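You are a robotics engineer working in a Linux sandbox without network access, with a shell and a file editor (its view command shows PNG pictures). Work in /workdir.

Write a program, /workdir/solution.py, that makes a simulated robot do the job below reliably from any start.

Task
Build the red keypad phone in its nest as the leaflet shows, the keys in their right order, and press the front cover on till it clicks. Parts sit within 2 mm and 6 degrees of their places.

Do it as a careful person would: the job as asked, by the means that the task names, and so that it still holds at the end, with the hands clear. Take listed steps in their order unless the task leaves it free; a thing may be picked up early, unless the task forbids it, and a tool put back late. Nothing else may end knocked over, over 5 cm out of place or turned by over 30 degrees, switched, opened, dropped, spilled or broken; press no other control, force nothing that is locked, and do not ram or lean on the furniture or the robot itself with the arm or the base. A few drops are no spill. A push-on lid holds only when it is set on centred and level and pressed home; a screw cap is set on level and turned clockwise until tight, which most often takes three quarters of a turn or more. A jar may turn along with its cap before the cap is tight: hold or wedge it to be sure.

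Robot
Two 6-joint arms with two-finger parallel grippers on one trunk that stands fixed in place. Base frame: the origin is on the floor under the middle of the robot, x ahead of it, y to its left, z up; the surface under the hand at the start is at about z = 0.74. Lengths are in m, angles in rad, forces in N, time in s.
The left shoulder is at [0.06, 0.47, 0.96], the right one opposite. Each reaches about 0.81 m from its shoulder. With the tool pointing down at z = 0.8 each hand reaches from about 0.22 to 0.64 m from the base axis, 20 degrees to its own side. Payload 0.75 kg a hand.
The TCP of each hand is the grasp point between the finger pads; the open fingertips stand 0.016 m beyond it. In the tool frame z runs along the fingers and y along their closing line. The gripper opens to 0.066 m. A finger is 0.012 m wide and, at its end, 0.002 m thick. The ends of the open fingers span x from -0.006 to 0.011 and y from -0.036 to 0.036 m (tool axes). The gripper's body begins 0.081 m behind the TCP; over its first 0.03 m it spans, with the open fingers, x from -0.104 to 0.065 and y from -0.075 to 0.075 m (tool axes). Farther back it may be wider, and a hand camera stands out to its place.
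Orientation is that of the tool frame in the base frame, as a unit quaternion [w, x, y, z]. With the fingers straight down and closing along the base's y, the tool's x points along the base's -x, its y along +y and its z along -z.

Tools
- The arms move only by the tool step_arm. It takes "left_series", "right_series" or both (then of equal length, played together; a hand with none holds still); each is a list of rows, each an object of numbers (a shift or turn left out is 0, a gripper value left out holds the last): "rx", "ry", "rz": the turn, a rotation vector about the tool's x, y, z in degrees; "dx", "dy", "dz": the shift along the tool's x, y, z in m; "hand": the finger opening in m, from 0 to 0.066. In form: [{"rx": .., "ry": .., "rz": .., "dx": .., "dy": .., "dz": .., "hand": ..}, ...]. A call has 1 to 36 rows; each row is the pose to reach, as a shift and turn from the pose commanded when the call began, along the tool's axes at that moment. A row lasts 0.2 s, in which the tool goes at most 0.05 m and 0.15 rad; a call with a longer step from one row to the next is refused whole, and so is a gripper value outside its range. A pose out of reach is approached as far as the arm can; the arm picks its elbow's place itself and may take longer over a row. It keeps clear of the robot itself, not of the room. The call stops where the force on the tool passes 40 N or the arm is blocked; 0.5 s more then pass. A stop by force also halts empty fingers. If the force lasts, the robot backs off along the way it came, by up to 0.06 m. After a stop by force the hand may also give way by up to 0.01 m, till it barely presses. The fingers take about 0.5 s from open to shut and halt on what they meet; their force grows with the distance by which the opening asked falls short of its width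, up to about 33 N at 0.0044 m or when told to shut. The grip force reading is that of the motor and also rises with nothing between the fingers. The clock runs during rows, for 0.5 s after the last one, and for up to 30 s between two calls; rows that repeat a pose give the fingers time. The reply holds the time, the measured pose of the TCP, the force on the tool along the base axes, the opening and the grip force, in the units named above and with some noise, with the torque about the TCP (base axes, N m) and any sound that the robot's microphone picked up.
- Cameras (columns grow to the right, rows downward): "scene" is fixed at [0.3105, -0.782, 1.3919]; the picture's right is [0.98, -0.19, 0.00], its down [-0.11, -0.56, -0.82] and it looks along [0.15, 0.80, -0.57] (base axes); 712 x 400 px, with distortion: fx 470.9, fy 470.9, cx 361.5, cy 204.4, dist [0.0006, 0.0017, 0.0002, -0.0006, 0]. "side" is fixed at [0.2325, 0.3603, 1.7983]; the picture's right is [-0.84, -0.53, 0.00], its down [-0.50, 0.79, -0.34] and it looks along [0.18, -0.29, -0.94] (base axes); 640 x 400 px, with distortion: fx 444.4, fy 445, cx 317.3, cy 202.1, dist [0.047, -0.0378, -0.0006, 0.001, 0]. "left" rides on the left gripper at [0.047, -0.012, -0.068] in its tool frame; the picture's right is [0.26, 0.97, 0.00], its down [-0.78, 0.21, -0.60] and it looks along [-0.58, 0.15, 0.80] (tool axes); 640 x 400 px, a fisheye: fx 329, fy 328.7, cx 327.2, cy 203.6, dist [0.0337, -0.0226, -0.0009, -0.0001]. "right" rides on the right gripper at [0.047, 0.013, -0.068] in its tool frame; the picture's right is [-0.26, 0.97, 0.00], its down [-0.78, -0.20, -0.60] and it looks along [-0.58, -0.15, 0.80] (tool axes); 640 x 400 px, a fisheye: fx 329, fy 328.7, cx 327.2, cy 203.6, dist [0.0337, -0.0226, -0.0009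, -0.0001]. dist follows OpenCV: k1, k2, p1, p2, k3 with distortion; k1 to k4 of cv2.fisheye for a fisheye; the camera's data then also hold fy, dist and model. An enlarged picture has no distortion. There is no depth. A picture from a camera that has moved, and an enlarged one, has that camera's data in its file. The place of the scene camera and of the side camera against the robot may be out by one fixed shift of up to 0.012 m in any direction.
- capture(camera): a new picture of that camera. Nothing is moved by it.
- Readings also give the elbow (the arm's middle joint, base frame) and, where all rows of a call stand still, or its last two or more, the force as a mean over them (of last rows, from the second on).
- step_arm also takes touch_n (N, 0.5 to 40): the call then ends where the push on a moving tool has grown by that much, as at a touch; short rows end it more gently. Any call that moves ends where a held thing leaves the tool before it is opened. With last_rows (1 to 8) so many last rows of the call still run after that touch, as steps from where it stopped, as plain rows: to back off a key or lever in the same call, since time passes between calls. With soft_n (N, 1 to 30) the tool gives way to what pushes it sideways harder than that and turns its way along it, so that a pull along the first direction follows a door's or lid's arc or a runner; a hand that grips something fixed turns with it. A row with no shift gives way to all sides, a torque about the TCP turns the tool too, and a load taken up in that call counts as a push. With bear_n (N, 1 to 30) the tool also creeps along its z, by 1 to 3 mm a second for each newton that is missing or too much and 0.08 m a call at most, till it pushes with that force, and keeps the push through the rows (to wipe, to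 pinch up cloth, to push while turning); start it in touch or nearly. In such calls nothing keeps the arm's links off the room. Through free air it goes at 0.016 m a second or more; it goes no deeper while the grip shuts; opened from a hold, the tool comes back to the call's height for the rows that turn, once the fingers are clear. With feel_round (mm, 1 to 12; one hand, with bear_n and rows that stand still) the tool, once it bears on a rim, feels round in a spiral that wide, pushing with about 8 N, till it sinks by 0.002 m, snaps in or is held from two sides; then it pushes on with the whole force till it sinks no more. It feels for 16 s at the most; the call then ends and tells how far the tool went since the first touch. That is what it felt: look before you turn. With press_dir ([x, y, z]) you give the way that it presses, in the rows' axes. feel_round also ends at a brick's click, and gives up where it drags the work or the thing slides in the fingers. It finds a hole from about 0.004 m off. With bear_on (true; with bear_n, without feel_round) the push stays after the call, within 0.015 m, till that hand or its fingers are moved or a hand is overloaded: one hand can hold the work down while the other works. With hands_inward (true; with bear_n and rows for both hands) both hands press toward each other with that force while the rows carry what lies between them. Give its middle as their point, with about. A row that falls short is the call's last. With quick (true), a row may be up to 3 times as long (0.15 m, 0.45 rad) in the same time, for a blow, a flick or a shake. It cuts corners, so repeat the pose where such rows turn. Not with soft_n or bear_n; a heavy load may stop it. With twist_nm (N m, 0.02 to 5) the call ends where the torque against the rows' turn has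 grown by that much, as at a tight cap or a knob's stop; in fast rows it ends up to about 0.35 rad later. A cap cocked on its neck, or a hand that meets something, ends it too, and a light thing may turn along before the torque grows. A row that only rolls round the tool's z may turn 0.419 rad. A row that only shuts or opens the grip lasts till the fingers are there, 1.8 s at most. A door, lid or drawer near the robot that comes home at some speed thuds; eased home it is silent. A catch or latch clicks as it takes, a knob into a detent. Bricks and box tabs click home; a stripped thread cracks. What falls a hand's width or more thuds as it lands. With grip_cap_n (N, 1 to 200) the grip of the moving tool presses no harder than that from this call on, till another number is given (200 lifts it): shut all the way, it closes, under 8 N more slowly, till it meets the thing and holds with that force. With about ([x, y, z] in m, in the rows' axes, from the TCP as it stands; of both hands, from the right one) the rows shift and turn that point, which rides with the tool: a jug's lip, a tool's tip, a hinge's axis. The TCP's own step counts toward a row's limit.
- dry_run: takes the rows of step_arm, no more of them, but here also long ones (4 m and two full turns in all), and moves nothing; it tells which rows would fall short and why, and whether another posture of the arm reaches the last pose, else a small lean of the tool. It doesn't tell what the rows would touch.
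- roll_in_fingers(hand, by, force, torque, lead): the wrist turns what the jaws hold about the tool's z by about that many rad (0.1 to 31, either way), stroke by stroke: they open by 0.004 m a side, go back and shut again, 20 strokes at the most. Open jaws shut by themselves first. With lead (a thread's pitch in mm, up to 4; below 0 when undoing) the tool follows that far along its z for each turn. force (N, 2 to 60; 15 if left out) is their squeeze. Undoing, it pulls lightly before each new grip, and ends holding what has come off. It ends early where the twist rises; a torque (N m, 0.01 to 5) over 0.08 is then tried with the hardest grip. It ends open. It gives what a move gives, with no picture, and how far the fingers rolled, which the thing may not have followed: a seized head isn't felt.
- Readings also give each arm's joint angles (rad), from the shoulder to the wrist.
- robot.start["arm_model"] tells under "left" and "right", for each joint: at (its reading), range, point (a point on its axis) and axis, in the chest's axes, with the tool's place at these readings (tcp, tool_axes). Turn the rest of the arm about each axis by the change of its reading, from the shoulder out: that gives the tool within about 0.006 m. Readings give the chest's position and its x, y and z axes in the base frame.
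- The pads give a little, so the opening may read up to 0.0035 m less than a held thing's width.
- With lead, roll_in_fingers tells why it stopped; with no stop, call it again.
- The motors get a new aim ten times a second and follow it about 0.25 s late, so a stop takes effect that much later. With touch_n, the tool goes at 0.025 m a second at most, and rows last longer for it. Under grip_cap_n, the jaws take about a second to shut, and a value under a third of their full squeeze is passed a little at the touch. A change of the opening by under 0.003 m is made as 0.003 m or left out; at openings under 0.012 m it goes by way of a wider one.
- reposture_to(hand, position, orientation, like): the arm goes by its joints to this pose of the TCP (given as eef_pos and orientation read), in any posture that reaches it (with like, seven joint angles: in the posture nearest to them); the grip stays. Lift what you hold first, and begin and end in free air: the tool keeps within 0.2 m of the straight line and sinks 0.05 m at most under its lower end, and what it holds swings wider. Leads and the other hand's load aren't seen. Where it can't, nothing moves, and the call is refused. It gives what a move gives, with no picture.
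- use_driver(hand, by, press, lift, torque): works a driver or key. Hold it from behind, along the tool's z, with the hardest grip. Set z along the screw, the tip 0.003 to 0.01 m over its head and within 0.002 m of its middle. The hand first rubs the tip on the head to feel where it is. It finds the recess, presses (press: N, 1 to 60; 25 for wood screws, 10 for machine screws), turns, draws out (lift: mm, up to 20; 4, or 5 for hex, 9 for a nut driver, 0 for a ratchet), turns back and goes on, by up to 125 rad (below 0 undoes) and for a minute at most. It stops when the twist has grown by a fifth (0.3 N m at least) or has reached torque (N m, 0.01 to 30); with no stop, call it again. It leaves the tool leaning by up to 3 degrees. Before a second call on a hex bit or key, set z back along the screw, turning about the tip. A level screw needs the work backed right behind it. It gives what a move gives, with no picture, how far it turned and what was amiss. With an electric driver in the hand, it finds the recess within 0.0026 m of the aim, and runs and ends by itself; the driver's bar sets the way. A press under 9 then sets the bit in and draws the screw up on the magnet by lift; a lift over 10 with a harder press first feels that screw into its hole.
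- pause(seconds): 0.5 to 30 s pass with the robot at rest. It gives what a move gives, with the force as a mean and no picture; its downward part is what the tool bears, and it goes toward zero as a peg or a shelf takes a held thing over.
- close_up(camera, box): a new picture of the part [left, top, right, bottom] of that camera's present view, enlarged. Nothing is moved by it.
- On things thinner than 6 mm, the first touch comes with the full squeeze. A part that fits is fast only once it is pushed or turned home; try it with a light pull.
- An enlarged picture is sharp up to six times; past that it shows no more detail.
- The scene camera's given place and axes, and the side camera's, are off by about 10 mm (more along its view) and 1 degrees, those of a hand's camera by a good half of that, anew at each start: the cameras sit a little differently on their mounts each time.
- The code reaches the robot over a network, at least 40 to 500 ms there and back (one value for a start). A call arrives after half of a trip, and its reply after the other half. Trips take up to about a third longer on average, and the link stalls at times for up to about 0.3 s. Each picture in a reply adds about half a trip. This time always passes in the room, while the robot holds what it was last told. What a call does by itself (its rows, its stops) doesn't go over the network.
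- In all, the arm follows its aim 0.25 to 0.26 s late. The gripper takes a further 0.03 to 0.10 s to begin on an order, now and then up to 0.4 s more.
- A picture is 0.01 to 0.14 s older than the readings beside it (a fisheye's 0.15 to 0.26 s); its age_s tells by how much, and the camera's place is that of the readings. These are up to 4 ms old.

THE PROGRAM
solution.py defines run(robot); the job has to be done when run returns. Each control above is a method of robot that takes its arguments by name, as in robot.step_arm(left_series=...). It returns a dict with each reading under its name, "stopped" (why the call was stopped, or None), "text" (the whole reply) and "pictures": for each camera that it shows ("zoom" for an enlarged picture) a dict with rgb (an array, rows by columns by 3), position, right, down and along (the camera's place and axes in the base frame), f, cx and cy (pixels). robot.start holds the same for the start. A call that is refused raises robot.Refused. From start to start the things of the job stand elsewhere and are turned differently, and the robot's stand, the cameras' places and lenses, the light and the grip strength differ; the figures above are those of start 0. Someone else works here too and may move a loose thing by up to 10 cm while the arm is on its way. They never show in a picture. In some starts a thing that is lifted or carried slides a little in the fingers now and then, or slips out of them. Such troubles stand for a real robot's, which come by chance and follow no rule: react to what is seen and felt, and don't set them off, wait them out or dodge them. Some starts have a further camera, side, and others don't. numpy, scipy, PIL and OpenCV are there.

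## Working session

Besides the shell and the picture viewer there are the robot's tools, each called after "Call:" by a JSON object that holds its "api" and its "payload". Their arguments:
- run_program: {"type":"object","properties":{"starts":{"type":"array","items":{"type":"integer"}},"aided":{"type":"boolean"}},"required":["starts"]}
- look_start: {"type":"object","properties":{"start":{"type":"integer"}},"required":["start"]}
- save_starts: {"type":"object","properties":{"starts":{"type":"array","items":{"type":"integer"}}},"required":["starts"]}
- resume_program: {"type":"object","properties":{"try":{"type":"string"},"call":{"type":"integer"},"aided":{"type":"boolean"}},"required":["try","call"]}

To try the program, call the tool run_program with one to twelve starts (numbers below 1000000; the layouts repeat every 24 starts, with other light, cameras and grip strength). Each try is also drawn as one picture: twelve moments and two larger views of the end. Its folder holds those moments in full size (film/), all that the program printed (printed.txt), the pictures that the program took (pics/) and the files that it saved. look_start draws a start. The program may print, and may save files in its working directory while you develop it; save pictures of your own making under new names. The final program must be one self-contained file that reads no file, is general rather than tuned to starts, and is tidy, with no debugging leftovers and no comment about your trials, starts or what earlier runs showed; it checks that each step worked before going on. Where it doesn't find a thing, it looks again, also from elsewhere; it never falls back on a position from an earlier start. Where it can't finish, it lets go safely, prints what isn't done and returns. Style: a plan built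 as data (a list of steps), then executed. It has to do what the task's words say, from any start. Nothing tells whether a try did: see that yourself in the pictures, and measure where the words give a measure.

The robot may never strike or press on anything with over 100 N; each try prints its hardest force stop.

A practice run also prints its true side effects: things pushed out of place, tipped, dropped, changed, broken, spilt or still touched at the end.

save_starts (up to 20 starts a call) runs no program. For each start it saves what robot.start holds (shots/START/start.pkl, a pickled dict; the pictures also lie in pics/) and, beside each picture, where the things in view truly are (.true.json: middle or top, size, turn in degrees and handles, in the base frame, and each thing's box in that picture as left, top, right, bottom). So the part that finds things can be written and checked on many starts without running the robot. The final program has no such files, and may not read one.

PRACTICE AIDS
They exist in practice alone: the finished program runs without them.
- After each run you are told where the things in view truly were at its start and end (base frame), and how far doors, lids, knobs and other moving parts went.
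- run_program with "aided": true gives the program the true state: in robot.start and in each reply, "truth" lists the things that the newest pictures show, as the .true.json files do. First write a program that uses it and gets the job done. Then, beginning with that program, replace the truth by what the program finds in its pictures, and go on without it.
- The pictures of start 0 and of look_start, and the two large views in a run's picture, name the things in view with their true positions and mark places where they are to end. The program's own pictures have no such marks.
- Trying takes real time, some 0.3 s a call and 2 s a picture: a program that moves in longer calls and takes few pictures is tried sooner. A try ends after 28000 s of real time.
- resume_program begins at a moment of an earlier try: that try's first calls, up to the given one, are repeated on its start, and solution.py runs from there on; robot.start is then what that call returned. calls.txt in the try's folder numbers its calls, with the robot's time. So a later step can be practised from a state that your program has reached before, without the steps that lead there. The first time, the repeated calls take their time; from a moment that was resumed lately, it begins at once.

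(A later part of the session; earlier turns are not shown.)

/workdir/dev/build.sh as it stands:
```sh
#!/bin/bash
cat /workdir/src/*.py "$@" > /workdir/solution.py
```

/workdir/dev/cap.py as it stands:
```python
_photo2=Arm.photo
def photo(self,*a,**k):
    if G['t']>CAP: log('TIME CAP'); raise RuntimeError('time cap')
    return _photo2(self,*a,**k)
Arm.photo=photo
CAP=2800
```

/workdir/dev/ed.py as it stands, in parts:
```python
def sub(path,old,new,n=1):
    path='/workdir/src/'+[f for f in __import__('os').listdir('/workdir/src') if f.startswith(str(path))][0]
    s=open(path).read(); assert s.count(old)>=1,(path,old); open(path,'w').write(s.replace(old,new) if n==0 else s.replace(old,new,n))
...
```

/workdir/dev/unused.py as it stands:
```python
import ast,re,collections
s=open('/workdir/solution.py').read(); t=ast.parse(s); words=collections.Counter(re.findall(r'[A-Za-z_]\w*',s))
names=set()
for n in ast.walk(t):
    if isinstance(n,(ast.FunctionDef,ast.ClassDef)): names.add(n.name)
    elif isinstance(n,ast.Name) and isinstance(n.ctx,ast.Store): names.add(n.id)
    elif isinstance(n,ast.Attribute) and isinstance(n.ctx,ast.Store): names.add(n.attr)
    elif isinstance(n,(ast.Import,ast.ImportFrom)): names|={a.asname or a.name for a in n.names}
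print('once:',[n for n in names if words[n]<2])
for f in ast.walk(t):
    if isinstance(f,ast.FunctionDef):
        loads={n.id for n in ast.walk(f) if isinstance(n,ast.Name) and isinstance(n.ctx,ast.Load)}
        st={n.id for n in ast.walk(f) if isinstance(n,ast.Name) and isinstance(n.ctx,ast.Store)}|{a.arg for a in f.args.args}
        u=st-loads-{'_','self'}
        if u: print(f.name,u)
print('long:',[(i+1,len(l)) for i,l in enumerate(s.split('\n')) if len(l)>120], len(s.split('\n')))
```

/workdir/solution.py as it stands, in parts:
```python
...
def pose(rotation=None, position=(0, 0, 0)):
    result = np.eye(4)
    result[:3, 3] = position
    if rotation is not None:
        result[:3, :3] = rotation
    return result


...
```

```bash
cd /workdir/src; cat 6_planner.py 8_run.py
```

```text
# ---------------------------------------------------------------- planning grasps

WIDEST_GRASP = 0.057
NARROW = 0.012
TIP_WIDTH = 0.01
OVERLAP = 1.2 * MM
PICK_MARGINS = ((5 * MM, 0.0), (3.5 * MM, 0.6), (2.2 * MM, 1.8))
LEANS = np.arange(-45, 46, 5) * DEG
RELEASE = 4.5 * MM
HOVER = 0.03
STAGING_NEAR = np.array([0.35, 0.02])
STAGING_COST = 5.0
TURNS_LEFT = {"top": 0, "near side": 1, "far side": 1, "foot": 2}
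GAZE = unit(TIP - CAMERA_MOUNT["left"][:3, 3] * (1, 0, 1))

# Bars that can be pinched apart from a part's outline, as (middle, size) in mm.
BARS = {"front cover": (((24.9, -24), (6.2, 44)), ((-24.9, -24), (6.2, 44)), ((0, -57), (34, 9.9)))}
# Low walls by which a thin part can be lifted, as (middle, width and length pinched, the width's bearing in degrees,
# room beside them for a fingertip) in mm.
WALLS = {"board": [((0, 11.85), 45.9, 7.6, 0, 1.4), ((0, 52.4), 17.9, 9.9, 0, 3.5),
                   *(((a * 19.15, 27), 37.9, 7.6, 90, 3.5) for a in (1, -1)),
                   *(((a * 19.15, 27 + b * 15.15), 10.4, 0, -45 * a * b, 3.5) for a, b in CORNERS)]}
WALL_HEIGHT = 2 * MM
# Parts whose corners are sharp and near enough to each other to be pinched across a diagonal.
CORNERED = ("display",)


@dataclass
class Grasp:
    """The tool's pose in a part's frame, the part's width between the fingers, and how poor a grasp that is.

    The fingers reach so deep down the part's sides, which are so thick. A grasp that is askew needs
    more room than its width, and may turn the part till it is held squarely. In a grasp with a ledge,
    the fingertips are set down on the part itself, that far from its walls.
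    """
    hold: np.ndarray
    width: float
    cost: float = 0.0
    depth: float = 0.0
    thick: float = 0.0
    room: float = 0.0
    square: np.ndarray = None
    ledge: float = 0.0


@dataclass
class Move:
    """A part is taken by this arm with this grasp, and put down in its seat or, for now, on the table."""
    cost: float
    arm: Arm
    grasp: Grasp
    opening: float
    target: np.ndarray
    to_seat: bool


def shallowness(depth):
    return (4 * MM / np.clip(depth, 0.3 * MM, 5 * MM)) ** 2 + 120 * max(1.6 - depth / MM, 0)


def jam_cost(terrain, tool, width):
    """What speaks against shutting the fingers to this width, where they may meet something else first."""
    return 8 * np.clip(-terrain.gaps(carry(tool, finger_points(width))).min() / MM - 0.2, 0, 1)


def pinches(length, width, thick, leans):
    """Ways to pinch a block across its width, in a frame on the middle of its top: the grasp and the spot pinched.

    A block of no length stands for opposite corners or a disc, which the deepest points of the fingertips have to meet.
    """
    by_corners = not length and width > NARROW
    depths = [thick] + ([thick + 2.2 * MM] if thick < 4 * MM else []) + [
        depth for depth in np.array([2.2, 3, 3.7, 4.5, 6]) * MM if depth < thick - 0.4 * MM and not by_corners]
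    farthest = length / 2 - 8 * MM
    steps = round(farthest / (7 * MM if width < 0.02 else 12 * MM))
    offsets = np.linspace(-farthest, farthest, 2 * steps + 1) if steps > 0 else [0.0]
    for lean, offset, depth in itertools.product(leans, offsets, depths):
        tool = tool_pose((0, 0, 0), 0, lean)
        downhill = np.array([-np.sign(tool[2, 0] + 1e-9), 0, 0])
        touching = min(TIP_WIDTH, depth / (abs(np.sin(lean)) + 1e-9))
        corner, middle = carry(tool, [TIP + downhill * TIP_WIDTH / 2, TIP + downhill * (TIP_WIDTH - touching) / 2])
        if not length and touching < TIP_WIDTH:
            middle = (2 * corner + middle) / 3
        tool[:3, 3] = offset - middle[0], 0, -depth - corner[2]
        cost = shallowness(min(depth, thick + OVERLAP)) + 1.5 * (1 - touching / TIP_WIDTH)
        cost += 3 * abs(offset) / length if length else by_corners * (3 if depth > thick else 8)
        yield Grasp(tool, width, cost, depth, thick), np.array([offset, 0, -depth / 2])


def blocks_of(name, face, with_bars):
    """What can be pinched when this face is up: a frame on its top with y across it, length, width and thickness.

    Across a round part that stands on its rim, only the lower half counts.
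    """
    shape = SHAPES[name]
    to_part = inverse(pose(FACES[face], -FACES[face] @ shape.middle))
    extent = np.abs(FACES[face] @ shape.size)
    blocks = [((0, 0), extent[:2])] + [np.array(bar) * MM for bar in BARS.get(name, ()) if with_bars]
    is_disc = name in ROUND and face in ("top", "foot")
    for (centre, size), yaw in itertools.product(blocks, range(0, 360, 15 if is_disc else 90)):
        length, width = size[::-1] if yaw % 180 == 90 else size
        thick = extent[2] / 2 + 0.8 * MM if name in ROUND and width > length else extent[2]
        if width < WIDEST_GRASP and (size is blocks[0][1] or width < length):
            frame = pose(about_z(yaw * DEG), [*centre, thick - extent[2] / 2])
            yield to_part @ frame, 0.0 if is_disc else length, width, thick
    for x, y in itertools.product((1, -1), repeat=2) if name in CORNERED and extent[2] == shape.size[2] else ():
        frame = pose(about_z(np.arctan2(x * extent[0], y * extent[1])), UP * extent[2] / 2)
        yield to_part @ frame, 0.0, np.hypot(*extent[:2]) - 0.8 * MM, extent[2]


def wall_grasps(name):
    shape = SHAPES[name]
    for (centre, width, length, bearing, ledge), side in itertools.product(WALLS.get(name, ()), (90, -90)):
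        frame = pose(about_z((bearing + side) * DEG), np.array([*centre, 0]) * MM + UP * (shape.size[2] + WALL_HEIGHT))
        lever = abs(frame[:2, 3] @ frame[:2, 0])
        for grasp, _ in pinches(length * MM, width * MM, WALL_HEIGHT, LEANS):
            if grasp.depth == WALL_HEIGHT:
                yield replace(grasp, hold=frame @ grasp.hold, ledge=ledge * MM,
                              cost=grasp.cost + 30 * lever + 2 / ledge)


@functools.cache
def square_grasps(name, face):
    return [replace(grasp, hold=frame @ grasp.hold) for frame, *block in blocks_of(name, face, False)
            for grasp, _ in pinches(*block, LEANS)] + list(wall_grasps(name))


def askew_grasps(name, face, source):
    """Grasps with the hand rolled and turned against the part: level with the table, or leaning far for reach."""
    for frame, length, width, thick in blocks_of(name, face, True):
        up = (source @ frame)[2, :3]
        pitch, bank = np.arctan2(up[0], up[2]), np.arctan2(-up[1], up[2])
        most = (64 if width < 0.015 else 45) * DEG
        twists = [(roll * DEG, skew * DEG) for roll in range(-24, 25, 8) for skew in (0, 8, 16, 24, 32, 43, 53)
                  for skew in {skew, -skew} if abs(skew * DEG) < most - 10 * DEG]
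        for leans, turns in (((-20, 0, 14, 28), [(bank, 0.0)]), ((-50, -42, 25, 34, 41), twists)):
            pinched = pinches(length, width, thick, np.array(leans) * DEG + pitch)
            for (grasp, spot), (roll, skew) in itertools.product(pinched, turns):
                across, slant = width * np.cos(roll), np.tan(abs(skew))
                room = width / np.cos(skew) - across + 0.018 * slant + thick * np.tan(abs(roll))
                sunk = pose(None, -UP * width / 2 * np.sin(abs(roll)) * (width > NARROW))
                inside = 2 * abs(spot[0]) + width * slant + min(TIP_WIDTH / np.cos(skew), 0.3 * length) <= length
                if inside and across + room < WIDEST_GRASP and abs(roll) + abs(skew) < most:
                    tipping = 800 * width * roll ** 2 if width > 5 * thick else 0.0
                    yield Grasp(frame @ turned_about(spot, about_z(skew) @ about_x(roll)) @ sunk @ grasp.hold, across,
                                grasp.cost + 1 + (5 + 150 * width) * np.hypot(roll, skew) + tipping, grasp.depth,
                                thick, room, frame @ grasp.hold)


def leans_onto(name, face):
    """How a part may lean as it is let go and still come to lie with this face up, as (cost, rotation)."""
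    extent, leans = np.abs(FACES[face] @ SHAPES[name].size), [(0.0, np.eye(3))]
    for (axis, about), sign in itertools.product(((1, about_x), (0, about_y)), (1, -1)):
        slight, tipping = min(15 * DEG, 0.01 / extent[axis]), np.arctan2(extent[axis], extent[2])
        if face == "top" or axis == 1:
            leans.append((2.1, about(sign * slight)))
        if face == "top":
            leans.append((4.2, about(2 * sign * slight)))
        if face == "top" and "foot" in faces_of(name):
            leans += [(cost, about(sign * (tipping - spare * DEG))) for cost, spare in ((9, 22), (12, 12), (16, 6))]
    return leans


class Planner:
    """Chooses how to take one part and where to put it, in the workplace as it is known now."""

    def __init__(self, place, step):
        self.place, self.step, self.name, self.shape = place, step, step.part, SHAPES[step.part]
        self.others = place.loose_things(step.part)
        self.terrains = [place.table.ground(self.others), relief_of(place.phone, place.nest)]
        self.seat = place.seat_of(step.part)
        self.rise = (step.guide + step.gap) * MM + 0.004 * self.shape.radius
        tilts = np.array([-1, -0.55, 0.55, 1]) * 1.1 * MM / self.shape.radius if self.shape.radius < 0.03 else ()
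        self.seats = [(0.0, self.seat)] + [
            (2 * abs(tilt) * self.shape.radius / MM,
             resting(self.shape, self.seat[:3, :3] @ about(tilt), self.seat[:3, 3]))
            for about in (about_x, about_y) for tilt in tilts]

    def gaps(self, points):
        return np.minimum(*(terrain.gaps(points) for terrain in self.terrains))

    def posture_cost(self, arm, tool):
        joints = arm.solve(tool, 0.02)
        if joints is None or arm.solve(shifted(tool, UP * HOVER)) is None:
            return np.inf
        room = self.gaps(carry(tool, PALM)).min()
        if room < 0.003:
            return np.inf
        return (20 * max(joints[1] - 1.14, 0) + 25 * max(1.1 - joints[2], 0) ** 2 + 3 * max(0.55 - joints[4], 0)
                + 0.3 * abs(joints[3]) + 3 * max(abs(joints[5]) - 2.7, 0) + 120 * max(0.018 - room, 0)
                + 3 * (1 + tool[2, 2]) + 5 * (1 + tool[2, :3] @ GAZE) ** 2)

    def pick_cost(self, arm, grasp, source):
        """What speaks against taking the part so, and how far to open the fingers for it."""
        tool, table = source @ grasp.hold, self.place.table.height
        cost = self.posture_cost(arm, tool) if abs(tool[2, 1]) < 0.6 else np.inf
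        if cost == np.inf:
            return np.inf, WIDE_OPEN
        tips, foot = carry(tool, finger_points(grasp.width))[:, 2].min(), carry(source, self.shape.corners)[:, 2].min()
        if tips < table - 1.5 * MM:
            return np.inf, WIDE_OPEN
        edges = carry(grasp.hold, TIP + np.outer((-0.5, 0.5), (0, grasp.width, 0))) * (1, 1, 0)
        ground = np.clip(carry(source, edges)[:, 2].min(), table, table + 1.5 * MM)
        depth = min(grasp.depth, grasp.thick + OVERLAP)
        cost += shallowness(min(depth, grasp.depth - max(ground - tips, 0))) - shallowness(depth)
        if foot > table + 2.5 * MM and self.shape.radius < 0.02:
            cost += 5 * max(foot + 0.5 * MM - tips, 0) / MM
        cost += jam_cost(self.terrains[1], tool, grasp.width)
        choices = []
        for margin, extra in [(grasp.ledge, 0.0)] if grasp.ledge else PICK_MARGINS:
            opening = min(round(grasp.width + grasp.room + 2 * margin, 4), WIDE_OPEN)
            points = carry(grasp.hold, finger_points(opening))
            hits = np.clip(-(self.gaps(carry(source, points)) + 0.8 * MM) / (2.5 * MM), 0, 1)
            if grasp.ledge:
                hits *= (np.abs(points[:, :2]) > self.shape.size[:2] / 2 + 2 * MM).any(axis=1)
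            choices.append((cost + extra + 6 * hits.max() + 40 * hits.mean(), opening))
        return min(choices)

    def finger_room(self, grasp, target):
        """The least gap under the fingers as they let the part go in this pose."""
        points = np.vstack([finger_points(grasp.width + extra, margin=0.6) for extra in (0.0, RELEASE)])
        return self.gaps(carry(target @ grasp.hold, points)).min()

    def put_cost(self, arm, grasp, target, good_room, least_room):
        cost = self.posture_cost(arm, target @ grasp.hold)
        room = self.finger_room(grasp, target) if cost < np.inf else 0.0
        return cost + 1.3 * max(good_room - room, 0) / MM if room >= least_room else np.inf

    def seating(self, arm, grasp, slack=0.0):
        """The cost of seating the part with this grasp, and its pose then: level, or a little tilted for reach."""
        best = np.inf, self.seat
        for extra, target in self.seats:
            if extra < best[0] - 2:
                hidden = 8 * (1 + (target @ grasp.hold)[2, :3] @ GAZE) ** 2 + 3 * (grasp.width < 8 * MM)
                cost = self.put_cost(arm, grasp, shifted(target, UP * self.rise), 2 * MM, -1 * MM - slack)
                best = min(best, (extra + hidden + cost, target), key=lambda way: way[0])
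        return best

    def release_over(self, grasp, target):
        """Where the part is let go: clear of its guides, and with the fingers clear of the phone."""
        above = shifted(target, UP * self.rise)
        return shifted(above, UP * max(0.5 * MM - self.finger_room(grasp, above), 0))

    def seatings(self):
        """The moves that seat the part, without the cost of picking it up, the cheapest first."""
        moves = []
        for arm, grasp in itertools.product(self.place.arms.values(), square_grasps(self.name, "top")):
            cost, target = self.seating(arm, grasp)
            if cost < np.inf:
                moves.append(Move(grasp.cost + cost, arm, grasp, WIDE_OPEN, target, True))
        if not moves:
            raise Trouble("no arm reaches the seat of the %s" % self.name)
        return sorted(moves, key=lambda move: move.cost)

    def stagings(self):
        """Poses on the table from which the part can go on, as (cost of the rest, pose), the cheapest first."""
        spots = self.place.table.open_spots(self.shape.radius + 0.025, STAGING_NEAR, self.others)
        options, flush = [], [move for move in self.seatings if move.grasp.depth <= move.grasp.thick]
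        onward = [move for arm in self.place.arms.values() for move in [each for each in flush if each.arm is arm][:12]]
        faces = FACES if self.shape.radius < SMALL else ["top"]
        for spot, yaw, face in itertools.product(spots, np.arange(0, 360, 30) * DEG, faces):
            if face == "top":
                target = resting(self.shape, about_z(yaw), spot)
                rest = min((move.cost + self.pick_cost(move.arm, move.grasp, target)[0] for move in onward),
                           default=np.inf)
            else:
                rest = self.seatings[0].cost + 25 * TURNS_LEFT[face]
            rest += STAGING_COST + 40 * max(STAGING_NEAR[0] - spot[0], 0)
            options += [(rest + extra, resting(self.shape, about_z(yaw) @ lean @ FACES[face], spot))
                        for extra, lean in leans_onto(self.name, face)]
        return sorted(options, key=lambda option: option[0])

    def via_table(self, picks, best):
        """The best of a given move and those that follow one of these picks by putting the part on the table."""
        picks = sorted(picks, key=lambda pick: pick.cost)[:400]
        for rest, target in self.stagings:
            for pick in picks:
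                if pick.cost + rest >= best.cost:
                    break
                if target[2, :3] @ pick.grasp.hold[:3, 2] < -0.35:
                    cost = pick.cost + rest + self.put_cost(pick.arm, pick.grasp, target, 0.0, -6 * MM)
                    if cost < best.cost:
                        best = Move(cost, pick.arm, pick.grasp, pick.opening, target, False)
        return best

    def best_move(self, source, failed, may_seat):
        """The best move from where the part lies. Grasps like the (hold, blame) pairs that failed count as worse."""
        table = self.place.table
        source = shifted(source, UP * (table.height - table.height_under(self.shape, source)))
        beside = table.ground(self.others)
        beside.heights[widened(table.footprint(self.shape, source), 3 * MM) | table.bare] = -1
        beside.heights = cv2.dilate(beside.heights, np.ones((5, 5), np.uint8))

        def picked(arm, grasp):
            cost, opening = self.pick_cost(arm, grasp, source)
            if cost < np.inf and grasp.square is not None:
                cost += jam_cost(beside, source @ grasp.hold, grasp.width)
            for other, blame in failed if cost < np.inf else ():
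                unlike = difference(grasp.hold, other) / np.repeat([0.012, 0.4], 3)
                cost += blame * np.exp(-unlike @ unlike)
            return Move(grasp.cost + cost, arm, grasp, opening, None, False)

        best = Move(np.inf, None, None, WIDE_OPEN, None, False)
        for move in self.seatings if may_seat else ():
            if move.cost < best.cost:
                pick = picked(move.arm, move.grasp)
                cost = move.cost + pick.cost - move.grasp.cost
                if cost < best.cost:
                    best = Move(cost, move.arm, move.grasp, pick.opening, move.target, True)
        faces = [face for face in faces_of(self.name) if source[2, :3] @ FACES[face][2] > 0.5]
        arms = [arm for side, arm in self.place.arms.items() if np.hypot(*(source[:3, 3] - SHOULDER[side])[:2]) < 0.82]
        for grasps_of, extra in ((square_grasps, 3), (functools.partial(askew_grasps, source=source), 9)):
            if best.cost > self.seatings[0].cost + STAGING_COST + extra:
                picks = (picked(arm, grasp) for face in faces for grasp in grasps_of(self.name, face) for arm in arms)
                best = self.via_table([pick for pick in picks if pick.cost < np.inf], best)
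        return best

    def pressing(self, spot):
        """How to set the shut fingertips' lower edge on a spot, with reach to spare below it: arm, tool pose, edge."""
        ways = []
        for arm, yaw, lean in itertools.product(self.place.arms.values(), range(0, 360, 15), range(15, 41, 5)):
            tool = tool_pose((0, 0, 0), yaw * DEG, lean * DEG)
            edge = TIP - (np.sign(tool[2, 0]) * TIP_WIDTH / 2, 0, 0)
            tool[:3, 3] = spot - carry(tool, edge)
            cost = self.posture_cost(arm, tool) + self.posture_cost(arm, shifted(tool, -UP * 0.05))
            ways.append((cost, arm, tool, edge))
        cost, *way = min(ways, key=lambda way: way[0])
        if cost == np.inf:
            raise Trouble("no hand reaches the %s" % self.name)
        return way

    def anywhere(self, arm, grasp):
        """A pose on the table for the part as it hangs in the fingers now."""
        rotation = (arm.tool @ inverse(grasp.hold))[:3, :3]
        spots = self.place.table.open_spots(self.shape.radius + 0.025, STAGING_NEAR, self.others)
        targets = [resting(self.shape, about_z(yaw * DEG) @ rotation, spot)
                   for spot in spots for yaw in range(0, 360, 15)]
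        return min(targets, key=lambda target: self.posture_cost(arm, target @ grasp.hold))

    def move_as_held(self, arm, grasp, to_seat):
        """Where to put the part, given how it has come to sit in the fingers."""
        cost, target = self.seating(arm, grasp, 0.8 * MM)
        best = Move(cost if to_seat else np.inf, arm, grasp, WIDE_OPEN, target, True)
        if best.cost == np.inf:
            best = self.via_table([Move(0.0, arm, grasp, WIDE_OPEN, None, False)], best)
        if best.cost == np.inf:
            raise Trouble("the %s cannot be put down as it is held" % self.name)
        return best


# ---------------------------------------------------------------- planning to rake a far part nearer

RAKE = "front cover"
EASY_REACH = 0.69
PULLS = np.arange(0, 0.06, 2 * MM)
RAKE_DIPS = np.array([8, 12, 16, 22]) * DEG
RAKE_GAP = 6 * MM


def from_shoulder(point):
    """The level way to a point from the nearer shoulder."""
    return min(((point - shoulder) * (1, 1, 0) for shoulder in SHOULDER.values()), key=np.linalg.norm)


def outline_of(shape):
    """Points round the foot of a shape's box."""
    corners = np.array([(x, y, -1) for x, y in CORNERS]) * shape.size / 2 + shape.middle
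    return np.vstack([corners + (np.roll(corners, -1, 0) - corners) * share for share in np.arange(0, 1, 0.1)])


class RakePlanner(Planner):
    """Chooses how to hold the cover so that one end of it can be set down behind a part, to draw that nearer."""

    def __init__(self, place, name, source):
        super().__init__(place, SEATS[RAKE])
        table, shape = place.table, SHAPES[name]
        self.terrains[0] = table.ground([thing for thing in self.others if thing[0] is not shape])
        self.terrains[0].heights[widened(table.footprint(shape, source), 6 * MM) & (table.leaflet == 0)] = 0
        self.far_outline = carry(source, outline_of(shape)) * (1, 1, 0) + UP * table.height
        self.rise, self.seats = 0.0, sorted(self.strokes(), key=lambda stroke: stroke[0])[:80]

    def pull_from(self, start):
        """The rake's stroke toward its high end, which draws the part up to the next thing at most."""
        way = unit(start[:3, 1] * (1, 1, 0)) * np.sign(start[2, 1])
        free = itertools.takewhile(lambda pull: self.gaps(self.far_outline + way * pull).min() > -3 * MM, PULLS)
        return way * (max(free, default=0.0) + 0.7 * RAKE_GAP)

    def strokes(self):
        """The poses in which the rake may be set down, with what speaks against each."""
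        middle, rim = self.far_outline.mean(axis=0), outline_of(self.shape) * (0.93, 1, 1)
        outward = from_shoulder(middle)
        for veer, aside, dip, end in itertools.product(range(-48, 49, 12), (0, -0.01, 0.01), RAKE_DIPS, (1, -1)):
            heading = about_z(np.arctan2(outward[1], outward[0]) + (veer - 90) * DEG)
            behind = ((self.far_outline - middle) @ heading[:, 1]).max() + RAKE_GAP
            rotation = heading @ about_x(-dip) @ about_z((end < 0) * np.pi)
            start = pose(rotation, middle + heading @ (aside, behind, 0) - rotation[:, 1] * end * self.shape.size[1] / 2)
            pull = self.pull_from(start)
            gain = np.linalg.norm(outward) - np.linalg.norm(from_shoulder(middle + pull)) - RAKE_GAP
            pressed = carry(start, rim) - np.outer(0.06 * (self.shape.size[1] / 2 - end * rim[:, 1]), UP)
            room = min(self.gaps(pressed + pull * share).min() for share in np.linspace(0, 1, 6))
            if gain > 4 * MM and room > -2 * MM:
                yield 300 * (PULLS[-1] - gain) + 100 * abs(aside) + 0.02 * abs(veer) + 0.5 / dip, start

    def seating(self, arm, grasp, slack=0.0):
        is_by_an_end = abs(carry(grasp.hold, TIP)[1]) > 0.2 * self.shape.size[1]
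        return super().seating(arm, grasp, slack) if is_by_an_end else (np.inf, self.seat)


# ---------------------------------------------------------------- pressing

PRESS_FORCES = (10, 13, 16, 19, 22, 25, 28, 30)


def press(place, step):
    """Press a seated part harder and harder till it clicks."""
    shape, seat = SHAPES[step.part], place.seat_of(step.part)
    spot = carry(seat, np.append(np.array(step.point) * MM, shape.size[2]))
    arm, tool, edge = Planner(place, SEATS[step.part]).pressing(spot)
    place.use(arm.side).go(arm.solve(shifted(tool, UP * HOVER)), WIDE_OPEN)
    picture = arm.photo(spot, shape.radius)
    seen = fit(picture, shape, Estimate(seat, PHONE_DOUBT), [(place.phone, place.nest)])
    if conviction(picture, step.part, seen) <= 0:
        return
    arm.grip(0.0)
    arm.land(seen.pose @ inverse(seat) @ tool, edge[None], 0.8 * MM)
    touching, asked, felt = arm.joints, np.zeros(3), UP * 4.0
    with contextlib.suppress(Stopped):
        for force in PRESS_FORCES:
            asked += (UP * force - felt) * (0.2, 0.2, 0.9)
            felt = arm.push(touching, edge, asked)
            if place.has_clicked:
                break
        for share in (0.6, 0.3):
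            arm.push(touching, edge, share * asked)
    arm.push(touching, edge, np.zeros(3))
    arm.swing(edge, 8 * MM)
    arm.slide(shifted(arm.tool, UP * HOVER))


def press_home(place, step):
    """Press a part home. If it does not click and stay, take it off and look whether all is in place beneath it."""
    if not place.has_clicked:
        press(place, step)
    if place.has_clicked:
        place.pressed.append(step.part)
        return
    place.unseat(step.part)
    seen = place.locate(step.part)
    while place.is_on_nest(middle_of(step.part, seen)):
        Handling(place, SEATS[step.part]).move(seen, may_seat=False)
        seen = place.locate(step.part)
    place.recheck()


# ---------------------------------------------------------------- the job

MOST_TROUBLES = 5


def is_done(place, step):
    return step.part in (place.seated if isinstance(step, Seat) else place.pressed)


def carry_out(place, step):
    if isinstance(step, Seat):
        Handling(place, step).advance()
    else:
        press_home(place, step)


def work(place):
    """Always go on with the first step that is not done: a part that has left its seat comes up again."""
    troubles = 0
    while step := next((step for step in PLAN if not is_done(place, step)), None):
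        try:
            carry_out(place, step)
        except Trouble:
            troubles += 1
            if troubles > MOST_TROUBLES:
                raise


def run(robot):
    place = Workplace(robot)
    try:
        for side in place.arms:
            place.calibrate(side)
        place.survey()
        work(place)
    except Exception as trouble:
        undone = ["%s the %s" % (type(step).__name__.lower(), step.part) for step in PLAN if not is_done(place, step)]
        print("Stopped: %s. Not done: %s." % (trouble, ", ".join(undone)))
    for arm in place.arms.values():
        with contextlib.suppress(Trouble):
            arm.park()
```

```bash
cd /workdir/dev; export OMP_NUM_THREADS=1 OPENBLAS_NUM_THREADS=1; cat ed.py; python - <<'E'
from ed import *
sub('6','''            start = pose(rotation, middle + heading @ (aside, behind, 0) - rotation[:, 1] * end * self.shape.size[1] / 2)
''','''            low_end = middle + heading @ (aside, behind, 0)
            start = pose(rotation, low_end - rotation[:, 1] * end * self.shape.size[1] / 2)
''')
E
./build.sh; python unused.py; cp -r ../src /tmp/src_048; ./build.sh hook.py cap.py; python -c "import ast;ast.parse(open('../solution.py').read())"
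```

```text
def sub(path,old,new,n=1):
    path='/workdir/src/'+[f for f in __import__('os').listdir('/workdir/src') if f.startswith(str(path))][0]
    s=open(path).read(); assert s.count(old)>=1,(path,old); open(path,'w').write(s.replace(old,new) if n==0 else s.replace(old,new,n))
def between(path,a,b,new):
    path='/workdir/src/'+[f for f in __import__('os').listdir('/workdir/src') if f.startswith(str(path))][0]
    s=open(path).read(); i=s.index(a); j=s.index(b,i) if b else len(s); open(path,'w').write(s[:i]+new+s[j:])
once: []
long: [] 2739
```

Call:
{"api": "run_program", "payload": {"starts": [409,420,421,422,423,424]}}

```text
start 409: the program ran to its end; ended at 1559 s after 916 calls; force stops 0; side effects: none; picture: runs/048_start409/film.png
truly, at the start (base frame, m): red back shell middle [0.552, 0.138, 0.746], turned -89.0 degrees; white battery middle [0.663, 0.219, 0.743], turned -66.0 degrees; ringer speaker middle [0.49, 0.232, 0.753], turned -90.0 degrees; vibration motor middle [0.49, 0.282, 0.753], turned -90.0 degrees; keypad board middle [0.601, 0.345, 0.752], turned -84.0 degrees; small display middle [0.662, -0.083, 0.749], turned -66.0 degrees; earpiece middle [0.49, 0.333, 0.753], turned -90.0 degrees; key frame middle [0.522, -0.08, 0.752], turned -102.0 degrees; call key row middle [0.59, -0.11, 0.743], turned -110.0 degrees; key row one to three middle [0.397, -0.059, 0.743], turned -123.0 degrees; key row four to six middle [0.61, -0.217, 0.743], turned -67.0 degrees; key row seven to nine middle [0.443, -0.147, 0.743], turned -126.0 degrees; star key row middle [0.565, -0.197, 0.751], turned -79.0 degrees; red front cover middle [0.651, -0.357, 0.744], turned -111.0 degrees
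truly, at the end (base frame, m): red back shell middle [0.537, 0.028, 0.756], turned -90.0 degrees; white battery middle [0.517, 0.028, 0.754], turned -90.0 degrees; ringer speaker middle [0.568, 0.038, 0.754], turned -90.0 degrees; keypad board middle [0.535, 0.028, 0.759], turned -90.0 degrees; small display middle [0.562, 0.028, 0.76], turned -90.0 degrees; key frame middle [0.507, 0.027, 0.76], turned -90.0 degrees; call key row middle [0.533, 0.027, 0.762], turned -90.0 degrees; key row one to three middle [0.522, 0.027, 0.762], turned -90.0 degrees; key row four to six middle [0.511, 0.027, 0.762], turned -90.0 degrees; key row seven to nine middle [0.5, 0.027, 0.762], turned -90.0 degrees; star key row middle [0.489, 0.028, 0.762], turned -90.0 degrees; red front cover middle [0.535, 0.028, 0.76], turned -89.0 degrees; stubby screwdriver middle [0.33, -0.807, 0.756], turned -86.0 degrees; jaw screw middle [0.42, -0.795, 0.755], turned -90.0 degrees

start 420: the program ran to its end; ended at 1533 s after 1017 calls; force stops 0; side effects: none; picture: runs/048_start420/film.png
truly, at the start (base frame, m): red back shell middle [0.336, 0.014, 0.746], turned 118.0 degrees; white battery middle [0.629, 0.184, 0.743], turned -95.0 degrees; ringer speaker middle [0.49, 0.232, 0.753], turned -90.0 degrees; vibration motor middle [0.49, 0.282, 0.753], turned -90.0 degrees; keypad board middle [0.622, 0.383, 0.741], turned -88.0 degrees; small display middle [0.607, -0.097, 0.747], turned -83.0 degrees; earpiece middle [0.49, 0.333, 0.753], turned -90.0 degrees; key frame middle [0.528, -0.088, 0.752], turned -75.0 degrees; call key row middle [0.612, -0.227, 0.743], turned -90.0 degrees; key row one to three middle [0.404, -0.148, 0.743], turned -108.0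 degrees; key row four to six middle [0.681, -0.205, 0.743], turned -95.0 degrees; key row seven to nine middle [0.466, -0.07, 0.743], turned -100.0 degrees; star key row middle [0.425, -0.088, 0.743], turned -94.0 degrees; red front cover middle [0.544, -0.314, 0.744], turned 169.0 degrees
truly, at the end (base frame, m): red back shell middle [0.537, 0.028, 0.756], turned -90.0 degrees; white battery middle [0.517, 0.028, 0.754], turned -90.0 degrees; ringer speaker middle [0.569, 0.038, 0.754], turned -90.0 degrees; keypad board middle [0.535, 0.027, 0.759], turned -90.0 degrees; small display middle [0.561, 0.027, 0.76], turned -90.0 degrees; key frame middle [0.508, 0.027, 0.76], turned -90.0 degrees; call key row middle [0.532, 0.028, 0.762], turned -90.0 degrees; key row one to three middle [0.521, 0.027, 0.762], turned -90.0 degrees; key row four to six middle [0.51, 0.027, 0.762], turned -90.0 degrees; key row seven to nine middle [0.499, 0.027, 0.762], turned -90.0 degrees; star key row middle [0.488, 0.028, 0.762], turned -90.0 degrees; red front cover middle [0.535, 0.028, 0.76], turned -89.0 degrees; stubby screwdriver middle [0.33, -0.807, 0.756], turned -86.0 degrees

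start 421: the program ran to its end; ended at 1919 s after 1116 calls; force stops 0; side effects: none; picture: runs/048_start421/film.png
truly, at the start (base frame, m): red back shell middle [0.359, 0.06, 0.746], turned -26.0 degrees; white battery middle [0.579, 0.283, 0.754], turned -91.0 degrees; ringer speaker middle [0.49, 0.282, 0.753], turned -90.0 degrees; vibration motor middle [0.49, 0.332, 0.753], turned -90.0 degrees; keypad board middle [0.592, 0.407, 0.752], turned -86.0 degrees; small display middle [0.622, -0.016, 0.75], turned -99.0 degrees; earpiece middle [0.49, 0.383, 0.753], turned -90.0 degrees; key frame middle [0.492, -0.052, 0.75], turned -91.0 degrees; call key row middle [0.608, -0.127, 0.754], turned -95.0 degrees; key row one to three middle [0.487, -0.125, 0.754], turned -96.0 degrees; key row four to six middle [0.68, -0.147, 0.743], turned -85.0 degrees; key row seven to nine middle [0.571, -0.105, 0.75], turned -92.0 degrees; star key row middle [0.432, -0.127, 0.743], turned -119.0 degrees; red front cover middle [0.642, -0.233, 0.744], turned -80.0 degrees; stubby screwdriver middle [0.33, -0.757, 0.756], turned -86.0 degrees; jaw screw middle [0.42, -0.781, 0.755], turned -90.0 degrees
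truly, at the end (base frame, m): red back shell middle [0.537, 0.078, 0.756], turned -90.0 degrees; white battery middle [0.517, 0.078, 0.754], turned -90.0 degrees; ringer speaker middle [0.569, 0.089, 0.754], turned -90.0 degrees; vibration motor middle [0.569, 0.064, 0.754], turned -88.0 degrees; keypad board middle [0.534, 0.078, 0.759], turned -90.0 degrees; small display middle [0.562, 0.078, 0.76], turned -90.0 degrees; earpiece middle [0.587, 0.078, 0.76], turned -89.0 degrees; key frame middle [0.507, 0.078, 0.76], turned -90.0 degrees; call key row middle [0.532, 0.078, 0.762], turned -90.0 degrees; key row one to three middle [0.521, 0.078, 0.762], turned -90.0 degrees; key row four to six middle [0.51, 0.078, 0.762], turned -90.0 degrees; key row seven to nine middle [0.499, 0.078, 0.762], turned -90.0 degrees; star key row middle [0.488, 0.078, 0.762], turned -91.0 degrees; red front cover middle [0.535, 0.078, 0.76], turned -89.0 degrees; stubby screwdriver middle [0.33, -0.757, 0.756], turned -86.0 degrees; jaw screw middle [0.42, -0.745, 0.755], turned -90.0 degrees

start 422: the program ran to its end; ended at 1786 s after 1042 calls; force stops 0; side effects: none; picture: runs/048_start422/film.png
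truly, at the start (base frame, m): red back shell middle [0.414, 0.113, 0.746], turned 115.0 degrees; white battery middle [0.645, 0.2, 0.743], turned -79.0 degrees; ringer speaker middle [0.49, 0.232, 0.753], turned -90.0 degrees; vibration motor middle [0.49, 0.282, 0.753], turned -90.0 degrees; keypad board middle [0.594, 0.316, 0.752], turned -65.0 degrees; small display middle [0.611, -0.089, 0.748], turned -93.0 degrees; earpiece middle [0.49, 0.332, 0.753], turned -90.0 degrees; key frame middle [0.496, -0.089, 0.752], turned -94.0 degrees; call key row middle [0.618, -0.2, 0.75], turned -88.0 degrees; key row one to three middle [0.442, -0.178, 0.743], turned -73.0 degrees; key row four to six middle [0.688, -0.181, 0.743], turned -83.0 degrees; key row seven to nine middle [0.491, -0.155, 0.75], turned -91.0 degrees; star key row middle [0.417, -0.094, 0.743], turned -60.0 degrees; red front cover middle [0.616, -0.32, 0.744], turned 60.0 degrees
truly, at the end (base frame, m): red back shell middle [0.537, 0.028, 0.756], turned -90.0 degrees; white battery middle [0.516, 0.028, 0.754], turned -90.0 degrees; ringer speaker middle [0.569, 0.038, 0.754], turned -90.0 degrees; vibration motor middle [0.569, 0.014, 0.754], turned -88.0 degrees; keypad board middle [0.534, 0.028, 0.759], turned -90.0 degrees; small display middle [0.561, 0.028, 0.76], turned -90.0 degrees; earpiece middle [0.587, 0.028, 0.76], turned -90.0 degrees; key frame middle [0.507, 0.028, 0.76], turned -90.0 degrees; call key row middle [0.532, 0.028, 0.762], turned -90.0 degrees; key row one to three middle [0.522, 0.028, 0.762], turned -90.0 degrees; key row four to six middle [0.51, 0.028, 0.762], turned -90.0 degrees; key row seven to nine middle [0.5, 0.028, 0.762], turned -90.0 degrees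; star key row middle [0.488, 0.027, 0.762], turned -90.0 degrees; red front cover middle [0.535, 0.028, 0.76], turned -89.0 degrees; stubby screwdriver middle [0.33, -0.808, 0.756], turned -86.0 degrees; jaw screw middle [0.42, -0.795, 0.755], turned -90.0 degrees

start 423: the program ran to its end; ended at 2170 s after 1082 calls; force stops 1, the hardest at 40 N; side effects: none; picture: runs/048_start423/film.png
truly, at the start (base frame, m): red back shell middle [0.481, 0.159, 0.746], turned -99.0 degrees; white battery middle [0.638, 0.273, 0.743], turned -94.0 degrees; ringer speaker middle [0.49, 0.232, 0.753], turned -90.0 degrees; vibration motor middle [0.49, 0.282, 0.753], turned -90.0 degrees; keypad board middle [0.589, 0.368, 0.749], turned -82.0 degrees; small display middle [0.636, -0.103, 0.752], turned -79.0 degrees; earpiece middle [0.49, 0.332, 0.753], turned -90.0 degrees; key frame middle [0.487, -0.096, 0.75], turned -76.0 degrees; call key row middle [0.598, -0.219, 0.743], turned -89.0 degrees; key row one to three middle [0.41, -0.089, 0.743], turned -58.0 degrees; key row four to six middle [0.627, -0.195, 0.752], turned -94.0 degrees; key row seven to nine middle [0.554, -0.159, 0.752], turned -86.0 degrees; star key row middle [0.498, -0.216, 0.743], turned -89.0 degrees; red front cover middle [0.719, -0.296, 0.744], turned 70.0 degrees; stubby screwdriver middle [0.33, -0.808, 0.756], turned -86.0 degrees; blue holder jaw middle [0.525, -0.818, 0.748], turned 180.0 degrees
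truly, at the end (base frame, m): red back shell middle [0.537, 0.028, 0.756], turned -90.0 degrees; white battery middle [0.517, 0.028, 0.754], turned -90.0 degrees; ringer speaker middle [0.569, 0.039, 0.754], turned -90.0 degrees; vibration motor middle [0.569, 0.014, 0.754], turned -90.0 degrees; keypad board middle [0.534, 0.028, 0.759], turned -90.0 degrees; small display middle [0.561, 0.028, 0.76], turned -90.0 degrees; earpiece middle [0.587, 0.028, 0.76], turned -90.0 degrees; key frame middle [0.508, 0.028, 0.76], turned -90.0 degrees; call key row middle [0.532, 0.028, 0.762], turned -90.0 degrees; key row one to three middle [0.521, 0.028, 0.762], turned -90.0 degrees; key row four to six middle [0.51, 0.028, 0.762], turned -90.0 degrees; key row seven to nine middle [0.5, 0.028, 0.762], turned -90.0 degrees; star key row middle [0.489, 0.028, 0.762], turned -90.0 degrees; red front cover middle [0.535, 0.028, 0.76], turned -89.0 degrees; stubby screwdriver middle [0.33, -0.808, 0.756], turned -86.0 degrees; jaw screw middle [0.42, -0.795, 0.755], turned -90.0 degrees

start 424: the program ran to its end; ended at 1589 s after 994 calls; force stops 0; side effects: none; picture: runs/048_start424/film.png
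truly, at the start (base frame, m): red back shell middle [0.367, 0.108, 0.746], turned -167.0 degrees; white battery middle [0.543, 0.185, 0.743], turned -105.0 degrees; ringer speaker middle [0.49, 0.232, 0.753], turned -90.0 degrees; vibration motor middle [0.49, 0.282, 0.753], turned -90.0 degrees; keypad board middle [0.68, 0.324, 0.748], turned -58.0 degrees; small display middle [0.64, -0.066, 0.75], turned -74.0 degrees; earpiece middle [0.49, 0.333, 0.753], turned -90.0 degrees; key frame middle [0.423, -0.054, 0.741], turned -121.0 degrees; call key row middle [0.602, -0.226, 0.743], turned -87.0 degrees; key row one to three middle [0.476, -0.139, 0.743], turned -103.0 degrees; key row four to six middle [0.65, -0.217, 0.743], turned -82.0 degrees; key row seven to nine middle [0.436, -0.186, 0.743], turned -80.0 degrees; star key row middle [0.588, -0.085, 0.743], turned -88.0 degrees; red front cover middle [0.445, -0.364, 0.744], turned -44.0 degrees
truly, at the end (base frame, m): red back shell middle [0.537, 0.028, 0.756], turned -90.0 degrees; white battery middle [0.517, 0.028, 0.754], turned -90.0 degrees; ringer speaker middle [0.569, 0.038, 0.754], turned -90.0 degrees; vibration motor middle [0.568, 0.014, 0.754], turned -90.0 degrees; keypad board middle [0.534, 0.028, 0.759], turned -90.0 degrees; small display middle [0.561, 0.027, 0.76], turned -91.0 degrees; earpiece middle [0.587, 0.027, 0.76], turned -91.0 degrees; key frame middle [0.507, 0.028, 0.76], turned -91.0 degrees; call key row middle [0.532, 0.027, 0.762], turned -91.0 degrees; key row one to three middle [0.522, 0.027, 0.762], turned -91.0 degrees; key row four to six middle [0.511, 0.028, 0.762], turned -90.0 degrees; key row seven to nine middle [0.499, 0.028, 0.762], turned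 -91.0 degrees; star key row middle [0.488, 0.028, 0.762], turned -90.0 degrees; red front cover middle [0.535, 0.028, 0.76], turned -92.0 degrees; stubby screwdriver middle [0.33, -0.807, 0.756], turned -86.0 degrees; jaw screw middle [0.42, -0.795, 0.755], turned -90.0 degrees
```

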